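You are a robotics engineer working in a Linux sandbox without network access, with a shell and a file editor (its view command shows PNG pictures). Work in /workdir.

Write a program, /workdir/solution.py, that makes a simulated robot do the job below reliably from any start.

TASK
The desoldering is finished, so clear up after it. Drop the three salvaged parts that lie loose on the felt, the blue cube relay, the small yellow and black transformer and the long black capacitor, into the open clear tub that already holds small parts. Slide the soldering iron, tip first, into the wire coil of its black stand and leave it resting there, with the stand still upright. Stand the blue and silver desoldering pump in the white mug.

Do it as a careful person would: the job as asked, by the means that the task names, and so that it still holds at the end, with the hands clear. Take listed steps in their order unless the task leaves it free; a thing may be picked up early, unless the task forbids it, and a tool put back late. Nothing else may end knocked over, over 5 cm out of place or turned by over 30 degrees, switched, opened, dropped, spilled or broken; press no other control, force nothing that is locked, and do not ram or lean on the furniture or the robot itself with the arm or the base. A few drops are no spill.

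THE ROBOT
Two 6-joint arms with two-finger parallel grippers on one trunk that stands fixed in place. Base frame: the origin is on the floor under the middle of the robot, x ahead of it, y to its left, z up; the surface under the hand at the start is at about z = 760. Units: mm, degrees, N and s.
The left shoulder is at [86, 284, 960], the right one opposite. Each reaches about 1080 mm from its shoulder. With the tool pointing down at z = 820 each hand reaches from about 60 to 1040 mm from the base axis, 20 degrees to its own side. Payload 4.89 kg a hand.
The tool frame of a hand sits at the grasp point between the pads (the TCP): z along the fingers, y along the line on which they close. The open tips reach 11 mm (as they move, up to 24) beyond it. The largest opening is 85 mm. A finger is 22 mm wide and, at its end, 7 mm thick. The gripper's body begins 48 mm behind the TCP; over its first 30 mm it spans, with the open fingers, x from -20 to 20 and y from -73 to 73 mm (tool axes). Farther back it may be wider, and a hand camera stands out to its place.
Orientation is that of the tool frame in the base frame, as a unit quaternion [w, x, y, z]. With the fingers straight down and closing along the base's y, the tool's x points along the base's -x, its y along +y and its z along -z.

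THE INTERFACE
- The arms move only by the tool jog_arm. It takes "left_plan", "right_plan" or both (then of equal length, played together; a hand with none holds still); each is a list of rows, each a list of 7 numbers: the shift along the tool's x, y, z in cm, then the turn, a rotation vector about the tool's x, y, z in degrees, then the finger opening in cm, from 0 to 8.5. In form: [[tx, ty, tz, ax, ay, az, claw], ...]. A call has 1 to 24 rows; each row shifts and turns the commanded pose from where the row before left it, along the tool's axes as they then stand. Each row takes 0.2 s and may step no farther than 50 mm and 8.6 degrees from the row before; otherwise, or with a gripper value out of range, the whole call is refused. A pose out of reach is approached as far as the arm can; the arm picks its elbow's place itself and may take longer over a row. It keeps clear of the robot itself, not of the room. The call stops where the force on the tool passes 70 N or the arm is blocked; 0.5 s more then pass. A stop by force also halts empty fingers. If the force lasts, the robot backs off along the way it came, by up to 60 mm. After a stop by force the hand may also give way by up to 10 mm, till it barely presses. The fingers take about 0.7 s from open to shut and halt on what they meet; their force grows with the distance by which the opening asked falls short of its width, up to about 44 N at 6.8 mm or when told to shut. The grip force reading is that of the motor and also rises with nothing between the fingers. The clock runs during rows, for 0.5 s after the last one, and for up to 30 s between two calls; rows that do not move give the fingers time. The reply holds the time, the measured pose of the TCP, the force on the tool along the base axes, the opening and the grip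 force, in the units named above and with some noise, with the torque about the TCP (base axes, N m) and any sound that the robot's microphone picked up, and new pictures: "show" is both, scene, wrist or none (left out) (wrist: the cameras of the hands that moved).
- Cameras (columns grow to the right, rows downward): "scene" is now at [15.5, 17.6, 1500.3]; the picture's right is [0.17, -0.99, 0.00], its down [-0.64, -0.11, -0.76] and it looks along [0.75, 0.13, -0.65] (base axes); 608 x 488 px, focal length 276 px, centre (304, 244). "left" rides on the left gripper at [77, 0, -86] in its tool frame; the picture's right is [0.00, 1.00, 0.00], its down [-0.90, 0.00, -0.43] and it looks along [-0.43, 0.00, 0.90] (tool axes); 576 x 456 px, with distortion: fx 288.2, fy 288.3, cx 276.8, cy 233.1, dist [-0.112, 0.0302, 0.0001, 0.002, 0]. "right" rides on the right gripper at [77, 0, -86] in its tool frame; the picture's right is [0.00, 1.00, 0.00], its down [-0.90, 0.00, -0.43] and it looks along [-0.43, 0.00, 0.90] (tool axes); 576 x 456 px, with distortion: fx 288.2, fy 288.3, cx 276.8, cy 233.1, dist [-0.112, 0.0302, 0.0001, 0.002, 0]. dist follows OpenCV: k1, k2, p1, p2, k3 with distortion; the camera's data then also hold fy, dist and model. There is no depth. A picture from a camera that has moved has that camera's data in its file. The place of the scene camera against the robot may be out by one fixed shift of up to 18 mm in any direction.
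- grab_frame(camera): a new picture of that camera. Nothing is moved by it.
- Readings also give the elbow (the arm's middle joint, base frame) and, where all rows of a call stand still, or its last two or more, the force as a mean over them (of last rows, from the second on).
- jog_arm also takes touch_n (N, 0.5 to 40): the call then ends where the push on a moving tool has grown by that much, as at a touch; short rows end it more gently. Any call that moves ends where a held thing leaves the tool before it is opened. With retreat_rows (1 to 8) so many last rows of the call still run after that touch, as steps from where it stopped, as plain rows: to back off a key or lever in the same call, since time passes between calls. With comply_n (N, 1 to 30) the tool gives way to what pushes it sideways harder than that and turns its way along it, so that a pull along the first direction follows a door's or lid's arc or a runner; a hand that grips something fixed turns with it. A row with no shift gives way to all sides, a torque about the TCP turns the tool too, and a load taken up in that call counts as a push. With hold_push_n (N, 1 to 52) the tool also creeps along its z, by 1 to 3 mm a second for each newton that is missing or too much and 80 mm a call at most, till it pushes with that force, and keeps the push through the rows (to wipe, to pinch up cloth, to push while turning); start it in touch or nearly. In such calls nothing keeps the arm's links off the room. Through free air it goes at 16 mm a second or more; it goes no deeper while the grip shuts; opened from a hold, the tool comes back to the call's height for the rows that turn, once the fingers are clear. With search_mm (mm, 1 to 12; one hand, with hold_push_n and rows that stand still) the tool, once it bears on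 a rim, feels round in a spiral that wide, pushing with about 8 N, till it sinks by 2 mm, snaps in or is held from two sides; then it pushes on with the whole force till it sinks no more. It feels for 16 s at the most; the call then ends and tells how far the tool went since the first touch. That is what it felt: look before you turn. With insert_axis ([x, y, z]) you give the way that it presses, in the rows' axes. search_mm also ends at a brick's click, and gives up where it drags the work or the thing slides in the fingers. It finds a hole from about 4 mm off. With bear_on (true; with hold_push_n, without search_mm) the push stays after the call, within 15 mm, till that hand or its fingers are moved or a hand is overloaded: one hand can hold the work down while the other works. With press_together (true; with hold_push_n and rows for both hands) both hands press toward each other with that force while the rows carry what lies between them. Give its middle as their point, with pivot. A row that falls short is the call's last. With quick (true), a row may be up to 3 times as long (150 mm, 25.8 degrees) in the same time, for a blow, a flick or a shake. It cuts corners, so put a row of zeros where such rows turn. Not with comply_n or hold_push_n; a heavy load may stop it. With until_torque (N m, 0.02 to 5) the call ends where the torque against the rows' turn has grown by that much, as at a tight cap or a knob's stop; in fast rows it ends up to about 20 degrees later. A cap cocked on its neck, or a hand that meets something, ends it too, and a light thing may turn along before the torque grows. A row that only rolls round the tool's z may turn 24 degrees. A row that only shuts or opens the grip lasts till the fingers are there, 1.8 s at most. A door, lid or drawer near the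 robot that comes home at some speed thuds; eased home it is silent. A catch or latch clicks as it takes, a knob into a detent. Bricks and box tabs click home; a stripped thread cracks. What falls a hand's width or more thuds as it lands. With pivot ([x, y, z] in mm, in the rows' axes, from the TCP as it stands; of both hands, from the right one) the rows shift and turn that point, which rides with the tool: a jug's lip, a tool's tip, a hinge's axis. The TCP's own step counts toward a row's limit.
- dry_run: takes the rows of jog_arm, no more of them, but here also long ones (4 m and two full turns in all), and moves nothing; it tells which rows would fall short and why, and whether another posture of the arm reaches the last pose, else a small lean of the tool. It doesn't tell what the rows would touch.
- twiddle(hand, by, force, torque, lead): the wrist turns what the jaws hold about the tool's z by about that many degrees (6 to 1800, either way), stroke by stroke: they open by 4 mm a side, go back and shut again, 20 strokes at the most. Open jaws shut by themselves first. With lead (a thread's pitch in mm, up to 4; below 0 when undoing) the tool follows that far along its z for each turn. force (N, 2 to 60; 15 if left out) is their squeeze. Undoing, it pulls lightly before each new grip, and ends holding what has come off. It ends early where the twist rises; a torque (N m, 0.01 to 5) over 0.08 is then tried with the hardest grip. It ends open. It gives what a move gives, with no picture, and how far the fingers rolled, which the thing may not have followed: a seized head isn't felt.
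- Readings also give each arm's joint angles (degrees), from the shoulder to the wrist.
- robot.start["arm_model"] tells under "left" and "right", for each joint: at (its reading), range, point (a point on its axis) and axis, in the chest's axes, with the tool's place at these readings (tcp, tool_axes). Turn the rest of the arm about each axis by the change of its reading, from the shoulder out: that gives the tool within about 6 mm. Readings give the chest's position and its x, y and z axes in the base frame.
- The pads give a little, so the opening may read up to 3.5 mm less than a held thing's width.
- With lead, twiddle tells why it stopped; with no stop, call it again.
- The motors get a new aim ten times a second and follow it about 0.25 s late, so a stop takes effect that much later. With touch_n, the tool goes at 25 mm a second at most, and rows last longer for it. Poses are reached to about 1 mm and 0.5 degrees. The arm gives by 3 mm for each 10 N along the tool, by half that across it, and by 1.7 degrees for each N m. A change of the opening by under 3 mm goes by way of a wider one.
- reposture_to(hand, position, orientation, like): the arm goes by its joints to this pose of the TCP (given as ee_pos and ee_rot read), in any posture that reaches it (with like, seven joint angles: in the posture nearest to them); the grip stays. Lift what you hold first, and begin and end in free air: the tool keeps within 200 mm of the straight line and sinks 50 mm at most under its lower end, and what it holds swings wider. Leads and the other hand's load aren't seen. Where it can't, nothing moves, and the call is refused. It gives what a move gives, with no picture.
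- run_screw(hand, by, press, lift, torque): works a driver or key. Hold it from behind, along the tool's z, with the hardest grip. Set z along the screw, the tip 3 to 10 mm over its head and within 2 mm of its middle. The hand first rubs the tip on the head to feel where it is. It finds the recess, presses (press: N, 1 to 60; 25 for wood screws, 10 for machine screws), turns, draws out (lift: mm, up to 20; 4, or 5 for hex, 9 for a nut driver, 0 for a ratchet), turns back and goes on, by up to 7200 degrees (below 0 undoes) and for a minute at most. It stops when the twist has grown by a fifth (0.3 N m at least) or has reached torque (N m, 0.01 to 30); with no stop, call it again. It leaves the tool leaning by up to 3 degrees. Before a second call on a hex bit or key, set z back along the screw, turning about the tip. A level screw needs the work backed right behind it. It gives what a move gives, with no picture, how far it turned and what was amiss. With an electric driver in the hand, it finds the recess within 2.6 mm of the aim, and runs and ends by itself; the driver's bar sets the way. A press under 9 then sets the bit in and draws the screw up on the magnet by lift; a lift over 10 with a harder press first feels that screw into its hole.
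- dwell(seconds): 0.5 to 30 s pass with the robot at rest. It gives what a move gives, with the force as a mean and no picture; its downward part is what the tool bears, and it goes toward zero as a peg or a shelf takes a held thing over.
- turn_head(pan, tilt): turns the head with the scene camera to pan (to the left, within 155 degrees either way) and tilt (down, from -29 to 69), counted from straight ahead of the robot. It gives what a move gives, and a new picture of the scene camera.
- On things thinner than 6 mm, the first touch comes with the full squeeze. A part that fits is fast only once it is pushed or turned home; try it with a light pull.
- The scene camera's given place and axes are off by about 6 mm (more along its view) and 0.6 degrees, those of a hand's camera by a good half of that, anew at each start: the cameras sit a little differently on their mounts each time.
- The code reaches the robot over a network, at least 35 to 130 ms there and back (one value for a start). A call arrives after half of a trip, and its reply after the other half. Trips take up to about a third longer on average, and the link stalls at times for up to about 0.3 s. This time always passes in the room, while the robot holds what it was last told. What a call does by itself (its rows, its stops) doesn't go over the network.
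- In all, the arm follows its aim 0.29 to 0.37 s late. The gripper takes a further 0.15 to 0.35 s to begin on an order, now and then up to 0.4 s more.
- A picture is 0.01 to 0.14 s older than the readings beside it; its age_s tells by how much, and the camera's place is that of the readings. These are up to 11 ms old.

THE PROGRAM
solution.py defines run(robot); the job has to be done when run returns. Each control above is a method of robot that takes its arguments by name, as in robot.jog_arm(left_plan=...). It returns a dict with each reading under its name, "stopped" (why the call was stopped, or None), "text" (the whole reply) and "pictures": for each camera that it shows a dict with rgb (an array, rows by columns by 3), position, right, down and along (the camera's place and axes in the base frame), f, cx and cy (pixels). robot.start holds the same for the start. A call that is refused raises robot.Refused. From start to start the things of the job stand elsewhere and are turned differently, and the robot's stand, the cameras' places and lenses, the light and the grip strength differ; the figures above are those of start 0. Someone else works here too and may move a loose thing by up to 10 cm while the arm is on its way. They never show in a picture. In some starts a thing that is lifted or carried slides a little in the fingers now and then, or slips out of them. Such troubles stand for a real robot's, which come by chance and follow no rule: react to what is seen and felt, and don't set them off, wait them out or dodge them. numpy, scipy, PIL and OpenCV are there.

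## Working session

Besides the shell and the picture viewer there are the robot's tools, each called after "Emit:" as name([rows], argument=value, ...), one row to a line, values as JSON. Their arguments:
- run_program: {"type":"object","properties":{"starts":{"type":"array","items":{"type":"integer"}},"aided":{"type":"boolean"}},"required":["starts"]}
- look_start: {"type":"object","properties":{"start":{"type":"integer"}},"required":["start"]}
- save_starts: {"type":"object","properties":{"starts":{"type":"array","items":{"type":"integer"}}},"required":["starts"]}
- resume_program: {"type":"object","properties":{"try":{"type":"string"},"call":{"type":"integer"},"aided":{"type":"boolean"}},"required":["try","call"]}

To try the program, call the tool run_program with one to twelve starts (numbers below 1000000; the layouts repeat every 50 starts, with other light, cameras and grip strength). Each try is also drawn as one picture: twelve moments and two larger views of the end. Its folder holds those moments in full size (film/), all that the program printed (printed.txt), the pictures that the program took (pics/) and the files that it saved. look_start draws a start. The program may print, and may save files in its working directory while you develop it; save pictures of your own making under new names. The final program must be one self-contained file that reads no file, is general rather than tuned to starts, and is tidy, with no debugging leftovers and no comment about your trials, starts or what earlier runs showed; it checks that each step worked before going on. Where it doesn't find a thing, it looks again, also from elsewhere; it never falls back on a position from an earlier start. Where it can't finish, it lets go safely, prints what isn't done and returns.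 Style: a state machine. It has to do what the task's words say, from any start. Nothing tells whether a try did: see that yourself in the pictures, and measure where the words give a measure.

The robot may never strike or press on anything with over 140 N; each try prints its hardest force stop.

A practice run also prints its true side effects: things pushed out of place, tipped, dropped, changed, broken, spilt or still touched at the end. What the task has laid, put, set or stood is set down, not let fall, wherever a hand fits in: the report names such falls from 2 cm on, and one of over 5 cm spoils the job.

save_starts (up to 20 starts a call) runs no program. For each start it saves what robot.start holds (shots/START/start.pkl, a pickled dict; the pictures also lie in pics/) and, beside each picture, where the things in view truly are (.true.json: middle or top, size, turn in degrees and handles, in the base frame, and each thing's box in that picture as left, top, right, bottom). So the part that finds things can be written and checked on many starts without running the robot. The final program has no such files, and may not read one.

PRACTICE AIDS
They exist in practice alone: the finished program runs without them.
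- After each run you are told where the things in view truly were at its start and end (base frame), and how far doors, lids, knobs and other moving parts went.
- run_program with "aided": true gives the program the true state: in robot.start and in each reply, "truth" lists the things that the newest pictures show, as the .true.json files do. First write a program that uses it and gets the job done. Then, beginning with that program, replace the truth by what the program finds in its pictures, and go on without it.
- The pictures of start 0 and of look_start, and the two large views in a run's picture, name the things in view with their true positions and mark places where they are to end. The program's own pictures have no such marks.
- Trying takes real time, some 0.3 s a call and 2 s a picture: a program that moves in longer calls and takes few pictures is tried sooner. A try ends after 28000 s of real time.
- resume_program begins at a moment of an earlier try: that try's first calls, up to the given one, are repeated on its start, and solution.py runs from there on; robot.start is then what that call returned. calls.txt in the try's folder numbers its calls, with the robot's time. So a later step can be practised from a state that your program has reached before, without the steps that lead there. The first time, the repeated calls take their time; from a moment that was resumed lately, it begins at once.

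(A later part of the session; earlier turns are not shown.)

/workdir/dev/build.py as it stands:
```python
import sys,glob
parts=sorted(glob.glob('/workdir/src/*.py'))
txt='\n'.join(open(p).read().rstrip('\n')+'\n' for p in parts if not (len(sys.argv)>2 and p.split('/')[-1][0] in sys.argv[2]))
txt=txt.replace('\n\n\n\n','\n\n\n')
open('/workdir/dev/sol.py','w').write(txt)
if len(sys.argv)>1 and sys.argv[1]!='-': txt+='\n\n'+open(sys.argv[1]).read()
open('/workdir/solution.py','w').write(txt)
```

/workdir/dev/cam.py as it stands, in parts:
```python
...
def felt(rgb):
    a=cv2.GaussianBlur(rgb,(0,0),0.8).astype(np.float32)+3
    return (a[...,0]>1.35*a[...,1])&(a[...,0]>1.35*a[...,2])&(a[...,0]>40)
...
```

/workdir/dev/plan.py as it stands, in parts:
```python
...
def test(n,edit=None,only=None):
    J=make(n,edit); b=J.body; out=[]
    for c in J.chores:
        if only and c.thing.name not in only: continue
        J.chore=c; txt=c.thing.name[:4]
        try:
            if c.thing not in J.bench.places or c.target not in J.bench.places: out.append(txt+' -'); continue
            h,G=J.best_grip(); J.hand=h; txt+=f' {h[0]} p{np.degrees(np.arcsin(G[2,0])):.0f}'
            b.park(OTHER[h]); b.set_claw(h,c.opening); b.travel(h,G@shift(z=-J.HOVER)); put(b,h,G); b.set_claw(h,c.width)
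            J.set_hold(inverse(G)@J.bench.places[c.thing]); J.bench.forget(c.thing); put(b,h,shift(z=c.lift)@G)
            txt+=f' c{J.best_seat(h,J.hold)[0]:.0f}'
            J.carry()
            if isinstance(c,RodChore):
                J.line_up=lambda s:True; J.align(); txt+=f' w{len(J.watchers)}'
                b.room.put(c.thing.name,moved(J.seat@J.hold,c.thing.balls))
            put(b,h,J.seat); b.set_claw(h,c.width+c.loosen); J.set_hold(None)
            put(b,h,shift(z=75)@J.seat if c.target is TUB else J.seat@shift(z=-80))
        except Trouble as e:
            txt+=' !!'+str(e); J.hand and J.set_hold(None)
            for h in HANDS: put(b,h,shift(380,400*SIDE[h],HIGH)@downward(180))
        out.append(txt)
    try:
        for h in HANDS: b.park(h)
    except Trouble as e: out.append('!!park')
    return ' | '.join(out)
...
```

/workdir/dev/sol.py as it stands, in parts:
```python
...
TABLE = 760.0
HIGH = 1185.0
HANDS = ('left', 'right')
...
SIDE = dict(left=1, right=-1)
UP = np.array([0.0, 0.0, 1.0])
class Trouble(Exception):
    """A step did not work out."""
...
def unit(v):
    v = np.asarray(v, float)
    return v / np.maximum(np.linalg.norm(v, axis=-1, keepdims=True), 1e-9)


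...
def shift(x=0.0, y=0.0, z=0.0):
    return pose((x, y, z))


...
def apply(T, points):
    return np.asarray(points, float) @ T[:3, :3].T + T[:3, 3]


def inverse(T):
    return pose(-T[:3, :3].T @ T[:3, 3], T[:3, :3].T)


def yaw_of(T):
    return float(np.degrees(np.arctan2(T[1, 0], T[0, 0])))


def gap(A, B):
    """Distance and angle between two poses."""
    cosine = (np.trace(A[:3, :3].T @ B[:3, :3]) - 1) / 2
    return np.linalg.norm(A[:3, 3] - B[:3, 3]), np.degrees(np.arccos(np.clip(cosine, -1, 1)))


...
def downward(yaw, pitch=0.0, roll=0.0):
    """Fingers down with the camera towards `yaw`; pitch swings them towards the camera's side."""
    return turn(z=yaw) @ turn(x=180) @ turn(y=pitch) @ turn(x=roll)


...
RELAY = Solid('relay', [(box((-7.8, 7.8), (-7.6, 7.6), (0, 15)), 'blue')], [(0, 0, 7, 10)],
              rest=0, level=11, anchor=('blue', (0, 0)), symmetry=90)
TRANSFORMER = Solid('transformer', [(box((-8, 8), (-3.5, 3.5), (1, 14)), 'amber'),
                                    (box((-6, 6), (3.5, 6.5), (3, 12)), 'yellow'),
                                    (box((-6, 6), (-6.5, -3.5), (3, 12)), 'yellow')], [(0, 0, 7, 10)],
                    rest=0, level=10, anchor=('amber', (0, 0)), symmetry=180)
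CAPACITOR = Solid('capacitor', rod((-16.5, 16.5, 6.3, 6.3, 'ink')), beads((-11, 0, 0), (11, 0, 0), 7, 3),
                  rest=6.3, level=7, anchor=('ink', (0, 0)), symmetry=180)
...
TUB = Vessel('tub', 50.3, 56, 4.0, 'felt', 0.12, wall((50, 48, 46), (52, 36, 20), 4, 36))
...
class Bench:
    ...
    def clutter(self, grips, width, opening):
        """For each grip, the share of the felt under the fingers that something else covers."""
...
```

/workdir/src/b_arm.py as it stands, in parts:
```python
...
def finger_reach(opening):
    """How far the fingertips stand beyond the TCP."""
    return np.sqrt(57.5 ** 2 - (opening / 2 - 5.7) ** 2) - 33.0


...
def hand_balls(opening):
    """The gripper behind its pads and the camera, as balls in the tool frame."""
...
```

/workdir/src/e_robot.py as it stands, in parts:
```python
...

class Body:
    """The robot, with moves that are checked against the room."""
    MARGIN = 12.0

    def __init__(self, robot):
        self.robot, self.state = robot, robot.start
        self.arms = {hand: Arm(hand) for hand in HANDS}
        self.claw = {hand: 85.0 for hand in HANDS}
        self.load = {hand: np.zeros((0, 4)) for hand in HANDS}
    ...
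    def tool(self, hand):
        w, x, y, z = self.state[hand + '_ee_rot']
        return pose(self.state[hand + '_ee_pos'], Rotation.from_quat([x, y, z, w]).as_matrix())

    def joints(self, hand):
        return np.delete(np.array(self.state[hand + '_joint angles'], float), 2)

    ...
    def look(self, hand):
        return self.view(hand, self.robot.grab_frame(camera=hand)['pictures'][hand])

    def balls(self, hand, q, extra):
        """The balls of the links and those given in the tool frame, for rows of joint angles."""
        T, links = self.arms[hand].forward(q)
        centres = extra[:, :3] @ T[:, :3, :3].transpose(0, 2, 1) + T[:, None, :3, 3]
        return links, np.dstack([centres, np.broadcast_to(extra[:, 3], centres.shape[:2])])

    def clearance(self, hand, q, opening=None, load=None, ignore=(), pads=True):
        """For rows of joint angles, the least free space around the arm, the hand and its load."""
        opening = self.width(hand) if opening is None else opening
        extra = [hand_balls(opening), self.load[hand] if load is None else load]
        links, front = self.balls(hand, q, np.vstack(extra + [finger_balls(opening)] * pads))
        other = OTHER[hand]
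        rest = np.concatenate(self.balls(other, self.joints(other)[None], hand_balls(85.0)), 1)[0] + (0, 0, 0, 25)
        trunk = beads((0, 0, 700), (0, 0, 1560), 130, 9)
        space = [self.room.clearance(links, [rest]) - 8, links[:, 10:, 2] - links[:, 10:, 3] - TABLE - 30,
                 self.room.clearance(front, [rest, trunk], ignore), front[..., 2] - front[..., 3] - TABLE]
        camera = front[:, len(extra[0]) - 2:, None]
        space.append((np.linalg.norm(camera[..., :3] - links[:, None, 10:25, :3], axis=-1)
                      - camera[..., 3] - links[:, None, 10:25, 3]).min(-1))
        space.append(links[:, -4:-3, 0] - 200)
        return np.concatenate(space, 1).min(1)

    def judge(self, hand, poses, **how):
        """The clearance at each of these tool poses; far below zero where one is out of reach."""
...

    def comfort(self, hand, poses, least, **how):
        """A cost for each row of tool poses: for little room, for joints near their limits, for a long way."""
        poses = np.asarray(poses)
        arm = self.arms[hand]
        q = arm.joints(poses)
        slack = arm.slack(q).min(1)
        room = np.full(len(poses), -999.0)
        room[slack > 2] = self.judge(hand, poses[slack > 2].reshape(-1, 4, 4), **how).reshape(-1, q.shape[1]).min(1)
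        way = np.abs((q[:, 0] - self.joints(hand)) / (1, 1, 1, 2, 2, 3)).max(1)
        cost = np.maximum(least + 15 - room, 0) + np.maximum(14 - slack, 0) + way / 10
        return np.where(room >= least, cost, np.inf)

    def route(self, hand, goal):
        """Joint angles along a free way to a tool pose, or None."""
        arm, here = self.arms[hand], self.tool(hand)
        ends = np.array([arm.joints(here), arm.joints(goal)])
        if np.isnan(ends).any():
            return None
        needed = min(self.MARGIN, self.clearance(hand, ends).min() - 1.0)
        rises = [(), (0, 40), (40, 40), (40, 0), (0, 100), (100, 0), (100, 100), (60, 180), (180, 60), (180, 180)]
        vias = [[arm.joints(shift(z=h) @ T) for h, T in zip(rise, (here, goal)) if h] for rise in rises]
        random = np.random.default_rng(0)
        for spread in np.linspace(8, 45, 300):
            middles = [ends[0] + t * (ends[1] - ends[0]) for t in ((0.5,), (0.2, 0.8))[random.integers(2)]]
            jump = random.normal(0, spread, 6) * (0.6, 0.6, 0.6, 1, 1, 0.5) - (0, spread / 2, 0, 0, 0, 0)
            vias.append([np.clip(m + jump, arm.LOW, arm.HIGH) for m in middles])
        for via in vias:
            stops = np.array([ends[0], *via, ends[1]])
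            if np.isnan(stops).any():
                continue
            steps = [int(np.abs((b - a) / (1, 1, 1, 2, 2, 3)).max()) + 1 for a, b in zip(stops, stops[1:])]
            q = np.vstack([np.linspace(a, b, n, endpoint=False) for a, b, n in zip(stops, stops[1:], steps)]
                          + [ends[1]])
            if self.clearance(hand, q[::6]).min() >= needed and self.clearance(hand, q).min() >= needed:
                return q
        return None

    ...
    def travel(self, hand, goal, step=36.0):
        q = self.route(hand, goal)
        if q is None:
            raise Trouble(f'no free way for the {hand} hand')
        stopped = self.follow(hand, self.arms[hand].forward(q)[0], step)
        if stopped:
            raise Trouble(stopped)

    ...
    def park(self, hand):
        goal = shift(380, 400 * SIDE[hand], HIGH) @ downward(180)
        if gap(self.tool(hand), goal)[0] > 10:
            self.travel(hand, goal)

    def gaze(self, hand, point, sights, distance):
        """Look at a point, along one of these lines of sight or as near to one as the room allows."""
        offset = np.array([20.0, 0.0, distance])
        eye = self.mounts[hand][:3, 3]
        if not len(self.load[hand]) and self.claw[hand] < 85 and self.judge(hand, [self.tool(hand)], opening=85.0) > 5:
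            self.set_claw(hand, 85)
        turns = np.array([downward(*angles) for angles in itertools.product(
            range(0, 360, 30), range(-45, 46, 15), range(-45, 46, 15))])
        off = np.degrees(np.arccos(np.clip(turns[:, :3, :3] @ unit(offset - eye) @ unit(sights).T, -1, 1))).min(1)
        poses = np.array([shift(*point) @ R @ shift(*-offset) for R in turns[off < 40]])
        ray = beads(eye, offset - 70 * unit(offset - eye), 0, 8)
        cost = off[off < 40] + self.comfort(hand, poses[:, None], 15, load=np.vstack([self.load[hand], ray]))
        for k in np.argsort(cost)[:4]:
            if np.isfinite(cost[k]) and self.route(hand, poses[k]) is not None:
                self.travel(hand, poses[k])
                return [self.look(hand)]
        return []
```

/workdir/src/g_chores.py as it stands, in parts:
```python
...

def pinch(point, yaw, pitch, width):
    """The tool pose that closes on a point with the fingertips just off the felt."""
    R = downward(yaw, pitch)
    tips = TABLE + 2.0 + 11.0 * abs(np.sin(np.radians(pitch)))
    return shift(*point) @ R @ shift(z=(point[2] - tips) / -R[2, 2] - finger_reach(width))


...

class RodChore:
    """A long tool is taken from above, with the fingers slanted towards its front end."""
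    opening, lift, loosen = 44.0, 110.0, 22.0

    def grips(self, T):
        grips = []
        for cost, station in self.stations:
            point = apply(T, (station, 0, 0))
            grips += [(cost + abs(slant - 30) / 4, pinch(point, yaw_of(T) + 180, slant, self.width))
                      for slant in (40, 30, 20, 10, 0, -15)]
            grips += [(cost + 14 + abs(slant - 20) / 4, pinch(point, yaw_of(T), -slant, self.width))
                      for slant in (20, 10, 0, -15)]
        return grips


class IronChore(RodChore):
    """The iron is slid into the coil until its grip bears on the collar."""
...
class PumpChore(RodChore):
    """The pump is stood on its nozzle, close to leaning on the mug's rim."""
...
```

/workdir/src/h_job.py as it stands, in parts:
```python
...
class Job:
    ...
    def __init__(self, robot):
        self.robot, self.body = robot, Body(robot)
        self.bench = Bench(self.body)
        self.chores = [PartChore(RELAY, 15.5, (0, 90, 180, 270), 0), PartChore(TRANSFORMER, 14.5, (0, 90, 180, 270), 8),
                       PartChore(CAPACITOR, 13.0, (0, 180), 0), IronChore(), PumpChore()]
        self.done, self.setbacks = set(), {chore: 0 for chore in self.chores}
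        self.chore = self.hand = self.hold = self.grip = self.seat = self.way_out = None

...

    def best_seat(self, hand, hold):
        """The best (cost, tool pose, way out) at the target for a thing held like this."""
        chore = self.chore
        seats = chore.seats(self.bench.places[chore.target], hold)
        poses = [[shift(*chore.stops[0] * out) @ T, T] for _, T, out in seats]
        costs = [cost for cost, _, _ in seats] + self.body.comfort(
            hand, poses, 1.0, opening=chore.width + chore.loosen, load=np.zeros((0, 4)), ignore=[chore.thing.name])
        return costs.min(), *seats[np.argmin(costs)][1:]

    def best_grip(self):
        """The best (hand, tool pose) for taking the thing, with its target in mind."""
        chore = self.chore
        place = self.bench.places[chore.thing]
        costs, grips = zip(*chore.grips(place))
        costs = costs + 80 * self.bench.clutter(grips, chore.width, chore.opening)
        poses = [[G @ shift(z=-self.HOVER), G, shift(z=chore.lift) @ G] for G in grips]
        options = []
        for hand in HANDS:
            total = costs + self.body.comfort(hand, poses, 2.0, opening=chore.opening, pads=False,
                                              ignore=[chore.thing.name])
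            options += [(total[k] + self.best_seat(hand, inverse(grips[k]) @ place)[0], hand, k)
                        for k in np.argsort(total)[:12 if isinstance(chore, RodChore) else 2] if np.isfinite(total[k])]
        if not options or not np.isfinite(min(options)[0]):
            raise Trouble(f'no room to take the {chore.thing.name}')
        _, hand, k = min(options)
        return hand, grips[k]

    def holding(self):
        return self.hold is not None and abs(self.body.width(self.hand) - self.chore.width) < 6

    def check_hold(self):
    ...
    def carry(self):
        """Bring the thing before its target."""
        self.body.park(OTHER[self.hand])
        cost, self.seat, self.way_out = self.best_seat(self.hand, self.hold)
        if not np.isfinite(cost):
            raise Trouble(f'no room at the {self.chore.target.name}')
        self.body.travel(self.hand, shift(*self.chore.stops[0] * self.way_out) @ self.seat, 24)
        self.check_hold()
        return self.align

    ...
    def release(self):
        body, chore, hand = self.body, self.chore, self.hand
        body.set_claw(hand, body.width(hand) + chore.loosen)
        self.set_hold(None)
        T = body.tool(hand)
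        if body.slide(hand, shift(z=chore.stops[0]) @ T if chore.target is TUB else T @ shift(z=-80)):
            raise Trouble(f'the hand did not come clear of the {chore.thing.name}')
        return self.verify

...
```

```bash
cd /workdir && python - <<'E'
p='src/e_robot.py'; s=open(p).read()
s=s.replace('''    def clearance(self, hand, q, opening=None, load=None, ignore=(), pads=True):
        """For rows of joint angles, the least free space around the arm, the hand and its load."""
''','''    def clearance(self, hand, q, opening=None, load=None, ignore=(), pads=True, parked=False):
        """For rows of joint angles, the least free space around the arm, the hand and its load."""
''')
s=s.replace('''        rest = np.concatenate(self.balls(other, self.joints(other)[None], hand_balls(85.0)), 1)[0] + (0, 0, 0, 25)
''','''        posture = self.arms[other].joints(PARK[other]) if parked else self.joints(other)
        rest = np.concatenate(self.balls(other, posture[None], hand_balls(85.0)), 1)[0] + (0, 0, 0, 20)
''')
s=s.replace('''        goal = shift(380, 400 * SIDE[hand], HIGH) @ downward(180)
        if gap(self.tool(hand), goal)[0] > 10:
            self.travel(hand, goal)
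''','''        if gap(self.tool(hand), PARK[hand])[0] > 10:
            self.travel(hand, PARK[hand])
''')
s=s.replace('''class Body:''','''PARK = {hand: shift(380, 400 * SIDE[hand], HIGH) @ downward(180) for hand in HANDS}


class Body:''')
a=s.index("    def comfort"); b=s.index("    def route")
s=s[:a]+'''    def rank(self, hand, costs, poses, least, count=1, **how):
        """The best (cost, index) of these rows of tool poses; tight room, joints near a limit and a long way cost more."""
        costs, poses, arm = np.asarray(costs, float), np.asarray(poses), self.arms[hand]
        q = arm.joints(poses)
        slack = arm.slack(q).min(1)
        way = np.abs((q[:, 0] - self.joints(hand)) / (1, 1, 1, 2, 2, 3)).max(1)
        costs = costs + np.maximum(14 - slack, 0) + way / 10
        order, best = [k for k in np.argsort(costs) if slack[k] > 2], []
        for first in range(0, len(order), 60):
            some = order[first:first + 60]
            if len(best) == count and best[-1][0] <= costs[some[0]]:
                break
            room = self.judge(hand, poses[some].reshape(-1, 4, 4), **how).reshape(len(some), -1).min(1)
            best += [(costs[k] + 2 * max(least + 9 - r, 0), k) for k, r in zip(some, room) if r >= least]
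            best = sorted(best)[:count]
        return best

'''+s[b:]
a=s.index("        cost = off[off < 40]"); 
s=s[:a]+'''        for _, k in self.rank(hand, off[off < 40], poses[:, None], 15, 4, load=np.vstack([self.load[hand], ray])):
            if self.route(hand, poses[k]) is not None:
                self.travel(hand, poses[k])
                return [self.look(hand)]
        return []
'''
open(p,'w').write(s)

p='src/g_chores.py'; s=open(p).read()
a=s.index("def pinch"); b=s.index("class RodChore")
s=s[:a]+'''def pinch(point, R, width, opening):
    """The tool pose, turned like R, that closes on a point with the fingertips just off the felt."""
    tips = TABLE + 2.0 + 11.0 * abs(R[2, 0]) + (opening / 2 + 6.0) * abs(R[2, 1])
    return shift(*point) @ R @ shift(z=(point[2] - tips) / -R[2, 2] - finger_reach(width))


class PartChore:
    """A loose part goes into the tub."""
    target, lift, loosen = TUB, 60.0, 8.0
    stops, slack = (70.0,), 25.0
    LEANS = [(yaw, pitch, roll) for yaw in range(0, 360, 20) for pitch in range(-36, 37, 12) for roll in (0, -12, 12, -24, 24)]

    def __init__(self, thing, width, turns, rolls):
        self.thing, self.width, self.opening, self.turns, self.rolls = thing, width, width + 16, turns, rolls
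        self.text = f'the {thing.name} into the tub'
        self.leans = [((abs(pitch) + abs(roll)) / 3, downward(yaw, pitch, roll)) for yaw, pitch, roll in self.LEANS]

    def grips(self, T):
        """Pairs (cost, tool pose) for taking the thing where it lies."""
        return [(abs(pitch) / 3 + abs(skew) + 1.5 * abs(roll),
                 pinch(apply(T, self.thing.middle), downward(yaw_of(T) + yaw + skew, pitch, roll), self.width, self.opening))
                for yaw in self.turns for skew in (0, -12, 12, -24, 24) for pitch in range(-48, 49, 8) for roll in self.rolls]

    def seats(self, place, hold):
        """Triples (cost, tool pose at the end, way out) for bringing the thing to a target at `place`."""
        back = shift(*-apply(hold, self.thing.middle))
        return [(cost + (height - 27) * 1.2, shift(*place[:3, 3] + height * UP + (62 - height) * R[:3, 2] * (1, 1, 0)) @ R @ back,
                 unit(UP - R[:3, 2])) for cost, R in self.leans for height in (27, 36, 46)]


'''+s[b:]
s=s.replace("opening, lift, loosen = 44.0, 110.0, 22.0","opening, lift, loosen = 40.0, 110.0, 20.0")
s=s.replace("pinch(point, yaw_of(T) + 180, slant, self.width)","pinch(point, downward(yaw_of(T) + 180, slant), self.width, 0)").replace("pinch(point, yaw_of(T), -slant, self.width)","pinch(point, downward(yaw_of(T), -slant), self.width, 0)")
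open(p,'w').write(s)

p='src/h_job.py'; s=open(p).read()
a=s.index("    def best_seat"); b=s.index("    def holding")
s=s[:a]+'''    def best_seat(self, hand, hold):
        """The best (cost, tool pose, way out) at the target for a thing held like this, or None."""
        chore = self.chore
        seats = chore.seats(self.bench.places[chore.target], hold)
        poses = [[shift(*chore.stops[0] * out) @ T, T] for _, T, out in seats]
        for cost, k in self.body.rank(hand, [seat[0] for seat in seats], poses, 1.0, opening=chore.width + chore.loosen,
                                      load=np.zeros((0, 4)), ignore=[chore.thing.name], parked=True):
            return cost, *seats[k][1:]
        return None

    def best_grip(self):
        """The best (hand, tool pose) for taking the thing, with its target in mind."""
        chore = self.chore
        place = self.bench.places[chore.thing]
        costs, grips = zip(*chore.grips(place))
        costs = costs + 80 * self.bench.clutter(grips, chore.width, chore.opening)
        poses = [[G @ shift(z=-self.HOVER), G, shift(z=chore.lift) @ G] for G in grips]
        options = []
        for hand in HANDS:
            for cost, k in self.body.rank(hand, costs, poses, 1.0, 20 if isinstance(chore, RodChore) else 1,
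                                          opening=chore.opening, pads=False, ignore=[chore.thing.name], parked=True):
                seat = self.best_seat(hand, inverse(grips[k]) @ place)
                if seat:
                    options.append((cost + seat[0], hand, k))
        if not options:
            raise Trouble(f'no room to take the {chore.thing.name}')
        _, hand, k = min(options)
        return hand, grips[k]

'''+s[b:]
s=s.replace('''[PartChore(RELAY, 15.5, (0, 90, 180, 270), 0), PartChore(TRANSFORMER, 14.5, (0, 90, 180, 270), 8),
                       PartChore(CAPACITOR, 13.0, (0, 180), 0), IronChore(), PumpChore()]''','''[PartChore(RELAY, 16.0, (0, 90, 180, 270), (0, -8, 8, -16, 16)),
                       PartChore(TRANSFORMER, 15.0, (0, 90, 180, 270), (0, -8, 8)),
                       PartChore(CAPACITOR, 12.5, (0, 180), (0, -8, 8)), IronChore(), PumpChore()]''')
s=s.replace('''        cost, self.seat, self.way_out = self.best_seat(self.hand, self.hold)
        if not np.isfinite(cost):
            raise Trouble(f'no room at the {self.chore.target.name}')
''','''        seat = self.best_seat(self.hand, self.hold)
        if not seat:
            raise Trouble(f'no room at the {self.chore.target.name}')
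        _, self.seat, self.way_out = seat
''')
s=s.replace("shift(z=chore.stops[0]) @ T if","shift(*chore.stops[0] * self.way_out) @ T if")
open(p,'w').write(s)
p='dev/plan.py'; s=open(p).read()
s=s.replace("txt+=f' {h[0]} p{np.degrees(np.arcsin(G[2,0])):.0f}'","txt+=f' {h[0]} p{np.degrees(np.arcsin(G[2,0])):.0f}'+(f'r{np.degrees(np.arcsin(G[2,1])):.0f}' if abs(G[2,1])>.01 else '')")
open(p,'w').write(s)
E
python dev/build.py dev/trace.py; cd dev; export OMP_NUM_THREADS=1; time python plan.py | sed 's/no room to take the//g'
```

```text
0 rela l p-8 c6 | tran l p0 c5 | capa l p0 c3 | iron l p0 c4 w2 | pump l p0 c3 w2
1 rela l p0 c7 | tran l p0 c5 | capa l p-16 c1 | iron l p0 c4 w2 | pump l p10 c4 w2
2 rela r p-8 c17 | tran r p0 c18 | capa r p0 c17 | iron l p30 c3 w2 | pump l p30 c3 w2
3 rela r p48r-11 c6 | tran r p0 c10 | capa r p0 c8 | iron r p20 c7 w2 | pump l p30 c3 w2
4 rela l p0 c7 | tran l p8 c5 | capa l p0 c5 | iron r p30 c6 w2 | pump l p30 c2 w2
5 rela r p0 c9 | tran r p0 c6 | capa r p0 c4 | iron r p30 c8 w2 | pump r p20 c3 w2
6 rela l p-16 c27 | tran l p0 c26 | capa l p0 c25 | iron l p30 c7 w2 | pump l p30 c3 w2
7 rela r p-8 c16 | tran r p0 c17 | capa r p0 c16 | iron l p20 c5 w2 | pump l p30 c3 w2
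8 rela r p0 c17 | tran r p0 c18 | capa r p0 c16 | iron r p30 c3 w2 | pump r p0 c4 w2
9 rela r p0 c15 | tran r p0 c12 | capa r p0 c11 | iron r p30 c4 w2 | pump r p30 c3 w2
10 rela r p0 c22 | tran r p0 c18 | capa r p0 c16 | iron l p30 c4 w2 | pump l p30 c3 w2
11 rela r p0 c14 | tran r p0 c11 | capa r p0 c10 | iron r p30 c7 w2 | pump r p20 c3 w2
12 rela - | tran l p-8 c27 | capa l p0 c25 | iron r p30 c4 w2 | pump r p20 c3 w2
13 rela l p32 c2 | tran l p0 c5 | capa l p0 c4 | iron l p10 c3 w2 | pump l p20 c3 w1
14 rela r p0 c16 | tran r p0 c12 | capa r p0 c10 | iron l p40 c6 w2 | pump l p30 c3 w2
15 rela r p-8 c3 | tran r p0 c6 | capa r p0 c4 | iron r p30 c4 w2 | pump r p30 c3 w1
16 rela l p0 c18 | tran l p0 c18 | capa l p0 c17 | iron l p30 c3 w2 | pump l p30 c3 w2
17 rela r p0 c7 | tran r p0 c7 | capa r p0 c5 | iron r p30 c4 w2 | pump r p30 c3 w1
18 rela l p0 c28 | tran l p8 c25 | capa l p0 c25 | iron l p10 c4 w2 | pump l p20 c3 w1
19 rela l p0 c27 | tran l p0 c26 | capa l p0 c23 | iron r p30 c6 w2 | pump l p30 c3 w1
20 rela l p-8 c3 | tran l p0 c4 | capa l p-16 c2 | iron l p0 c18 w2 | pump r p30 c3 w2
21 rela r p0 c12 | tran r p0 c11 | capa r p0 c9 | iron r p30 c3 w2 | pump r p30 c3 w2
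22 rela l p0 c12 | tran l p0 c10 | capa l p0 c8 | iron l p20 c2 w2 | pump l p30 c3 w1
23 rela r p0 c16 | tran r p0 c11 | capa r p0 c10 | iron r p30 c3 w2 | pump r p30 c3 w2
24 rela r p0 c14 | tran r p0 c14 | capa r p0 c12 | iron r p30 c7 w2 | pump r p20 c3 w1
25 rela r p0 c8 | tran r p0 c5 | capa r p0 c3 | iron r p30 c5 w2 | pump r p0 c4 w1
26 rela l p0 c8 | tran l p0 c5 | capa l p0 c3 | iron r p30 c7 w2 | pump r p30 c3 w2
27 rela l p-16 c17 | tran l p0 c17 | capa l p0 c16 | iron l p30 c4 w2 | pump l p30 c3 w1
28 rela r p-40 c2 | tran r p0 c4 | capa r p40 c2 | iron r p30 c3 w2 | pump r p30 c3 w1
29 rela l p0 c27 | tran l p0 c26 | capa l p0 c23 | iron l p20 c2 w2 | pump l p30 c3 w2
real	1m44.534s
user	3m0.173s
sys	0m16.998s
```

```bash
cd /workdir && ls -la . src dev runs && wc -l src/*.py && cat src/a_base.py src/b_arm.py
```

```text
.:
total 108
drwxr-xr-x  9 agent agent  4096 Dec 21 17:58 .
drwxr-xr-x 22 root  root   4096 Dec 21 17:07 ..
drwxr-xr-x  3 agent agent  4096 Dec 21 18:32 dev
drwxr-xr-x  2 agent agent  4096 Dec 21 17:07 pics
drwxr-xr-x 16 agent agent  4096 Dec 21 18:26 runs
drwxr-xr-x 32 agent agent  4096 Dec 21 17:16 shots
-rw-r--r--  1 agent agent 66421 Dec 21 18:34 solution.py
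drwxr-xr-x  2 agent agent  4096 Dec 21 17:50 src
drwxr-xr-x  3 agent agent  4096 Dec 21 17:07 start0
drwxr-xr-x  2 agent agent  4096 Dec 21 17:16 view

dev:
total 964
drwxr-xr-x 3 agent agent   4096 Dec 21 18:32 .
drwxr-xr-x 9 agent agent   4096 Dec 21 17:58 ..
drwxr-xr-x 2 agent agent   4096 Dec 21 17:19 __pycache__
-rw-r--r-- 1 agent agent    390 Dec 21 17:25 build.py
-rw-r--r-- 1 agent agent   3805 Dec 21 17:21 cam.py
-rw-r--r-- 1 agent agent    357 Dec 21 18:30 hm.py
-rw-r--r-- 1 agent agent      1 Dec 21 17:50 hook.py
-rw-r--r-- 1 agent agent   1730 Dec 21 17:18 kin.py
-rw-r--r-- 1 agent agent   1129 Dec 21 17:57 lg.py
-rw-r--r-- 1 agent agent    457 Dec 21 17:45 m0.pkl
-rw-r--r-- 1 agent agent    457 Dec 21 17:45 m1.pkl
-rw-r--r-- 1 agent agent    457 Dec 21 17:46 m6.pkl
-rw-r--r-- 1 agent agent    916 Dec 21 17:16 mont.py
-rw-r--r-- 1 agent agent   1443 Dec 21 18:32 pd.py
-rw-r--r-- 1 agent agent   3854 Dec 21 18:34 plan.py
-rw-r--r-- 1 agent agent 406688 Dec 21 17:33 rows.npy
-rw-r--r-- 1 agent agent 128960 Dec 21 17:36 rows0.npy
-rw-r--r-- 1 agent agent 130976 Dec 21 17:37 rows1.npy
-rw-r--r-- 1 agent agent 124448 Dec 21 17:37 rows6.npy
-rw-r--r-- 1 agent agent  62582 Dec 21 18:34 sol.py
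-rw-r--r-- 1 agent agent   1781 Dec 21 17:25 survey_run.py
-rw-r--r-- 1 agent agent    700 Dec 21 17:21 t1.py
-rw-r--r-- 1 agent agent    715 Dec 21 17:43 t10.py
-rw-r--r-- 1 agent agent    779 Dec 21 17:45 t11.py
-rw-r--r-- 1 agent agent    839 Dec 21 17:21 t2.py
-rw-r--r-- 1 agent agent   2191 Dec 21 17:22 t3.py
-rw-r--r-- 1 agent agent   1093 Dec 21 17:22 t4.py
-rw-r--r-- 1 agent agent    785 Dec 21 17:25 t5.py
-rw-r--r-- 1 agent agent    294 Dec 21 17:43 t6.py
-rw-r--r-- 1 agent agent   1157 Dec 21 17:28 t7.py
-rw-r--r-- 1 agent agent   1120 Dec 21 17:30 t8.py
-rw-r--r-- 1 agent agent   1767 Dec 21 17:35 t9.py
-rw-r--r-- 1 agent agent    620 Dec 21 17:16 tab.py
-rw-r--r-- 1 agent agent   3837 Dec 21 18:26 trace.py
-rw-r--r-- 1 agent agent   1082 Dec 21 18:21 x1.py

runs:
total 64
drwxr-xr-x 16 agent agent 4096 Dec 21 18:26 .
drwxr-xr-x  9 agent agent 4096 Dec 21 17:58 ..
drwxr-xr-x  4 agent agent 4096 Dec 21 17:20 003_start0
drwxr-xr-x  4 agent agent 4096 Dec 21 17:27 004_start0
drwxr-xr-x  4 agent agent 4096 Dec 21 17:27 004_start1
drwxr-xr-x  4 agent agent 4096 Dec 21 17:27 004_start6
drwxr-xr-x  4 agent agent 4096 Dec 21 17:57 005_start0
drwxr-xr-x  4 agent agent 4096 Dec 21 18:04 006_start0
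drwxr-xr-x  4 agent agent 4096 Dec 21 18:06 007_start0
drwxr-xr-x  4 agent agent 4096 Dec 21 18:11 008_start0
drwxr-xr-x  4 agent agent 4096 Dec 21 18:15 009_start0
drwxr-xr-x  4 agent agent 4096 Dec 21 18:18 010_start0
drwxr-xr-x  4 agent agent 4096 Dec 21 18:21 011_start0
drwxr-xr-x  4 agent agent 4096 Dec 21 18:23 012_start0
drwxr-xr-x  4 agent agent 4096 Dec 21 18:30 013_start0
drwxr-xr-x  4 agent agent 4096 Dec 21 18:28 013_start1

src:
total 80
drwxr-xr-x 2 agent agent  4096 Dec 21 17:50 .
drwxr-xr-x 9 agent agent  4096 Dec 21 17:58 ..
-rw-r--r-- 1 agent agent  3369 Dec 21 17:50 a_base.py
-rw-r--r-- 1 agent agent  7399 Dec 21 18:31 b_arm.py
-rw-r--r-- 1 agent agent  7784 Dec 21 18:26 c_view.py
-rw-r--r-- 1 agent agent 15327 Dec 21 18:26 d_things.py
-rw-r--r-- 1 agent agent  9024 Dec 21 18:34 e_robot.py
-rw-r--r-- 1 agent agent  4446 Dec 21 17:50 f_bench.py
-rw-r--r-- 1 agent agent  3999 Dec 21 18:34 g_chores.py
-rw-r--r-- 1 agent agent 11229 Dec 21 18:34 h_job.py
  113 src/a_base.py
  141 src/b_arm.py
  152 src/c_view.py
  280 src/d_things.py
  171 src/e_robot.py
   96 src/f_bench.py
   80 src/g_chores.py
  240 src/h_job.py
 1273 total
"""Clear up after desoldering: parts into the tub, iron into its stand, pump into the mug.

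The hand cameras survey the bench and are calibrated on the felt's pattern. Each thing is found
by laying a model of its shape and colours over the pictures, and is looked at again just
before it is touched. A model of the arms keeps every move clear of what was seen. Units: mm,
degrees and N.
"""
import itertools

import cv2
import numpy as np
from scipy import ndimage
from scipy.optimize import least_squares
from scipy.spatial.transform import Rotation

TABLE = 760.0
HIGH = 1185.0
HANDS = ('left', 'right')
OTHER = dict(left='right', right='left')
SIDE = dict(left=1, right=-1)
UP = np.array([0.0, 0.0, 1.0])


class Trouble(Exception):
    """A step did not work out."""


# ---------------------------------------------------------------- geometry

def unit(v):
    v = np.asarray(v, float)
    return v / np.maximum(np.linalg.norm(v, axis=-1, keepdims=True), 1e-9)


def dot(a, b):
    return (a * b).sum(-1)


def heading(degrees):
    return np.array([np.cos(np.radians(degrees)), np.sin(np.radians(degrees)), 0.0])


def pose(position=(0, 0, 0), rotation=np.eye(3)):
    T = np.eye(4)
    T[:3, :3], T[:3, 3] = rotation, position
    return T


def shift(x=0.0, y=0.0, z=0.0):
    return pose((x, y, z))


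def turn(x=0.0, y=0.0, z=0.0):
    """The pose that only turns, by this rotation vector."""
    return pose(rotation=Rotation.from_rotvec([x, y, z], degrees=True).as_matrix())


def apply(T, points):
    return np.asarray(points, float) @ T[:3, :3].T + T[:3, 3]


def inverse(T):
    return pose(-T[:3, :3].T @ T[:3, 3], T[:3, :3].T)


def yaw_of(T):
    return float(np.degrees(np.arctan2(T[1, 0], T[0, 0])))


def gap(A, B):
    """Distance and angle between two poses."""
    cosine = (np.trace(A[:3, :3].T @ B[:3, :3]) - 1) / 2
    return np.linalg.norm(A[:3, 3] - B[:3, 3]), np.degrees(np.arccos(np.clip(cosine, -1, 1)))


def between(A, B, step=10.0, angle=3.0):
    """Poses on the straight way from A to B, with both ends."""
    distance, degrees = gap(A, B)
    t = np.linspace(0, 1, int(max(distance / step, degrees / angle)) + 2)[:, None]
    spin = Rotation.from_matrix(A[:3, :3].T @ B[:3, :3]).as_rotvec()
    T = np.tile(np.eye(4), (len(t), 1, 1))
    T[:, :3, :3] = A[:3, :3] @ Rotation.from_rotvec(spin * t).as_matrix()
    T[:, :3, 3] = A[:3, 3] + t * (B[:3, 3] - A[:3, 3])
    return T


def downward(yaw, pitch=0.0, roll=0.0):
    """Fingers down with the camera towards `yaw`; pitch swings them towards the camera's side."""
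    return turn(z=yaw) @ turn(x=180) @ turn(y=pitch) @ turn(x=roll)


def ring(radius, z=0.0, count=24):
    a = np.linspace(0, 2 * np.pi, count, endpoint=False)
    return np.column_stack([radius * np.cos(a), radius * np.sin(a), np.full(count, float(z))])


def box(xs, ys, zs):
    return np.array(list(itertools.product(xs, ys, zs)), float)


def beads(a, b, radius, count):
    """Balls (x, y, z, radius) strung from a to b."""
    return np.column_stack([np.linspace(a, b, count), np.broadcast_to(radius, count)])


def moved(T, balls):
    return np.column_stack([apply(T, balls[:, :3]), balls[:, 3]])


def floor_grid(x0, x1, y0, y1, z, step):
    X, Y = np.meshgrid(np.arange(x0, x1, step), np.arange(y0, y1, step), indexing='ij')
    return np.stack([X, Y, np.full(X.shape, z)], -1).astype(np.float32)


# ---------------------------------------------------------------- the arms and their room

def finger_reach(opening):
    """How far the fingertips stand beyond the TCP."""
    return np.sqrt(57.5 ** 2 - (opening / 2 - 5.7) ** 2) - 33.0


def finger_balls(opening):
    y, z = opening / 2 + 4, finger_reach(opening)
    return np.array([(x, s * y, z - back, 4.5) for s in (1, -1) for x in (-7, 7) for back in (4, 16)])


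def hand_balls(opening):
    """The gripper behind its pads and the camera, as balls in the tool frame."""
    y, z = opening / 2, finger_reach(opening)
    half = [(6, y + 7, z - 31, 7), (-6, y + 7, z - 31, 7), (0, y + 17, z - 47, 15),
            (8, y / 2 + 8, -48, 12), (-8, y / 2 + 8, -48, 12), (0, 52, -66, 19), (0, 22, -84, 28)]
    middle = [(0, 0, -108, 40), (0, 0, -138, 42), (80, 0, -95, 26), (52, 0, -112, 24)]
    return np.array(half + [(a, -b, c, r) for a, b, c, r in half] + middle, float)


class Arm:
    """Kinematics of one arm; the right one is the mirror image of the left."""
    FOOT = np.array([60.0, 420.0, 960.0])
    UPPER, FORE, INSET, WRIST, TOOL = 425.0, 392.0, 134.0, 100.0, 242.0
    LOW = np.array([-110, -70, 14, -55, 22, -168])
    HIGH = np.array([110, 100, 150, 255, 158, 168])

    def __init__(self, hand):
        self.mirror = np.array([1.0, 1.0 if hand == 'left' else -1.0, 1.0])

    @staticmethod
    def plane(azimuth):
        c, s = np.cos(azimuth), np.sin(azimuth)
        return np.stack([c, s, 0 * c], -1), np.stack([-s, c, 0 * c], -1)

    def joints(self, T):
        """Joint angles for tool poses; NaN where a pose is out of reach."""
        x, z = T[..., :3, 0] * self.mirror, T[..., :3, 2] * self.mirror
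        wrist = T[..., :3, 3] * self.mirror - self.TOOL * z - self.FOOT
        with np.errstate(invalid='ignore'):
            azimuth = (np.arctan2(wrist[..., 1], wrist[..., 0])
                       + np.arcsin(self.INSET / np.hypot(wrist[..., 0], wrist[..., 1])))
            ahead, out = self.plane(azimuth)
            link = unit(np.cross(z, out))
            end = wrist - self.WRIST * link
            u, v = dot(end, ahead), end[..., 2]
            elbow = np.arccos((u * u + v * v - self.UPPER ** 2 - self.FORE ** 2) / (2 * self.UPPER * self.FORE))
            shoulder = np.arctan2(u, v) - np.arctan2(self.FORE * np.sin(elbow),
                                                     self.UPPER + self.FORE * np.cos(elbow))
            bend = shoulder + elbow - np.arctan2(dot(link, ahead), link[..., 2]) + np.pi / 2
            q = np.degrees(np.stack([-azimuth, shoulder, elbow, bend, np.arccos(np.clip(-dot(z, out), -1, 1)),
                                     np.arctan2(dot(np.cross(link, x), z), -dot(link, x))], -1))
            q[..., 3] = (q[..., 3] + 76) % 360 - 76
        return q

    def slack(self, q):
        """Degrees left to the nearest joint limit."""
        return np.nan_to_num(np.minimum(q - self.LOW, self.HIGH - q).min(-1), nan=-99.0)

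    def forward(self, q):
        """Tool poses and the balls of the arm's links for rows of joint angles."""
        q = np.radians(q)
        ahead, out = self.plane(-q[:, 0])

        def along(angle):
            return np.sin(angle)[:, None] * ahead + np.cos(angle)[:, None] * UP

        elbow = self.FOOT + self.UPPER * along(q[:, 1])
        end = elbow + self.FORE * along(q[:, 1] + q[:, 2])
        link = along(q[:, 1] + q[:, 2] - q[:, 3] + np.pi / 2)
        wrist = end - self.INSET * out + self.WRIST * link
        z = -np.cos(q[:, 4:5]) * out + np.sin(q[:, 4:5]) * np.cross(out, link)
        x = -np.cos(q[:, 5:]) * link + np.sin(q[:, 5:]) * np.cross(z, link)
        T = np.tile(np.eye(4), (len(q), 1, 1))
        T[:, :3, 0], T[:, :3, 2] = x * self.mirror, z * self.mirror
        T[:, :3, 1] = np.cross(T[:, :3, 2], T[:, :3, 0])
        T[:, :3, 3] = (wrist + self.TOOL * z) * self.mirror
        bones = [(self.FOOT - 138 * out, elbow - 138 * out, 58, 7), (elbow - 138 * out, elbow, 60, 3),
                 (elbow - 7 * out, end - 7 * out, 45, 10), (end + 13 * out, end - 127 * out, 43, 5),
                 (wrist - 110 * link, wrist + 10 * link, 43, 4), (wrist - 20 * z, wrist + 80 * z, 43, 4)]
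        centres = np.concatenate([np.linspace(a, b, n, axis=1) for a, b, _, n in bones], 1) * self.mirror
        radii = np.concatenate([np.full(n, r) for _, _, r, n in bones])
        return T, np.dstack([centres, np.broadcast_to(radii, centres.shape[:2])])


class Room:
    """What the arms must keep clear of: a height map of the bench, and balls for known things."""
    X0, X1, Y0, Y1, CELL, TALLEST = 200.0, 1240.0, -900.0, 900.0, 8.0, 392.0

    def __init__(self):
        self.field = None
        self.things = {}

    def carve(self, views):
        """Wherever a camera sees felt, the way to it is free; all else on the bench may be solid."""
        cells = floor_grid(self.X0, self.X1, self.Y0, self.Y1, TABLE, self.CELL)
        levels = np.arange(0.0, self.TALLEST + 1, self.CELL)
        self.height = np.full(cells.shape[:2], self.TALLEST)
        for level in levels[levels < 240][::-1]:
            for view in views:
                self.height[view.sample(view.bare, cells + level * UP) > 0.9] = level
        share, known = from_above(views, [view.colours['felt'] for view in views], cells)
        parts, _ = ndimage.label(ndimage.binary_opening(known & (share[..., 0] > 0.8), iterations=2))
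        centre, (across, along), angle = cv2.minAreaRect(cells[parts == 1 + np.argmax(np.bincount(parts.ravel())[1:])][:, :2])
        ahead, depth = max((heading(angle), across), (heading(angle + 90), along), key=lambda side: abs(side[0][0]))
        self.height[np.abs((cells[..., :2] - centre) @ ahead[:2]) > depth / 2 - 2 * self.CELL] = 0
        self.cells = cells
        self.measure()

    def put(self, name, balls):
        """Let balls stand for a thing, in place of its blur in the height map."""
        self.things[name] = balls
        for x, y, z, radius in balls:
            near = np.hypot(self.cells[..., 0] - x, self.cells[..., 1] - y) < radius + 12 + (z - TABLE) / 4
            self.height[near & (self.height < self.TALLEST)] = 0
        self.measure()

    def measure(self):
        """The distance from each place to the height map."""
        levels = np.arange(0.0, self.TALLEST + 200, self.CELL)
        free = (levels > self.height[..., None] - self.CELL) | (self.height[..., None] < 24)
        self.field = (ndimage.distance_transform_edt(free) * self.CELL - self.CELL / 2).astype(np.float32)

    def clearance(self, balls, others=(), ignore=()):
        """The free space around each of these balls."""
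        centres = balls[..., :3]
        if self.field is None:
            room = centres[..., 2] - TABLE - self.TALLEST
            room[centres[..., 0] < self.X0] = 200.0
        else:
            index = (centres - (self.X0, self.Y0, TABLE)) / self.CELL
            room = ndimage.map_coordinates(self.field, np.moveaxis(index, -1, 0), order=1, mode='nearest')
        solid = [b for name, b in self.things.items() if name not in ignore] + list(others)
        if solid:
            solid = np.concatenate(solid)
            square = dot(centres, centres)[..., None] + dot(solid[:, :3], solid[:, :3]) - 2 * centres @ solid[:, :3].T
            room = np.minimum(room, (np.sqrt(np.maximum(square, 0)) - solid[:, 3]).min(-1))
        return room - balls[..., 3]
```

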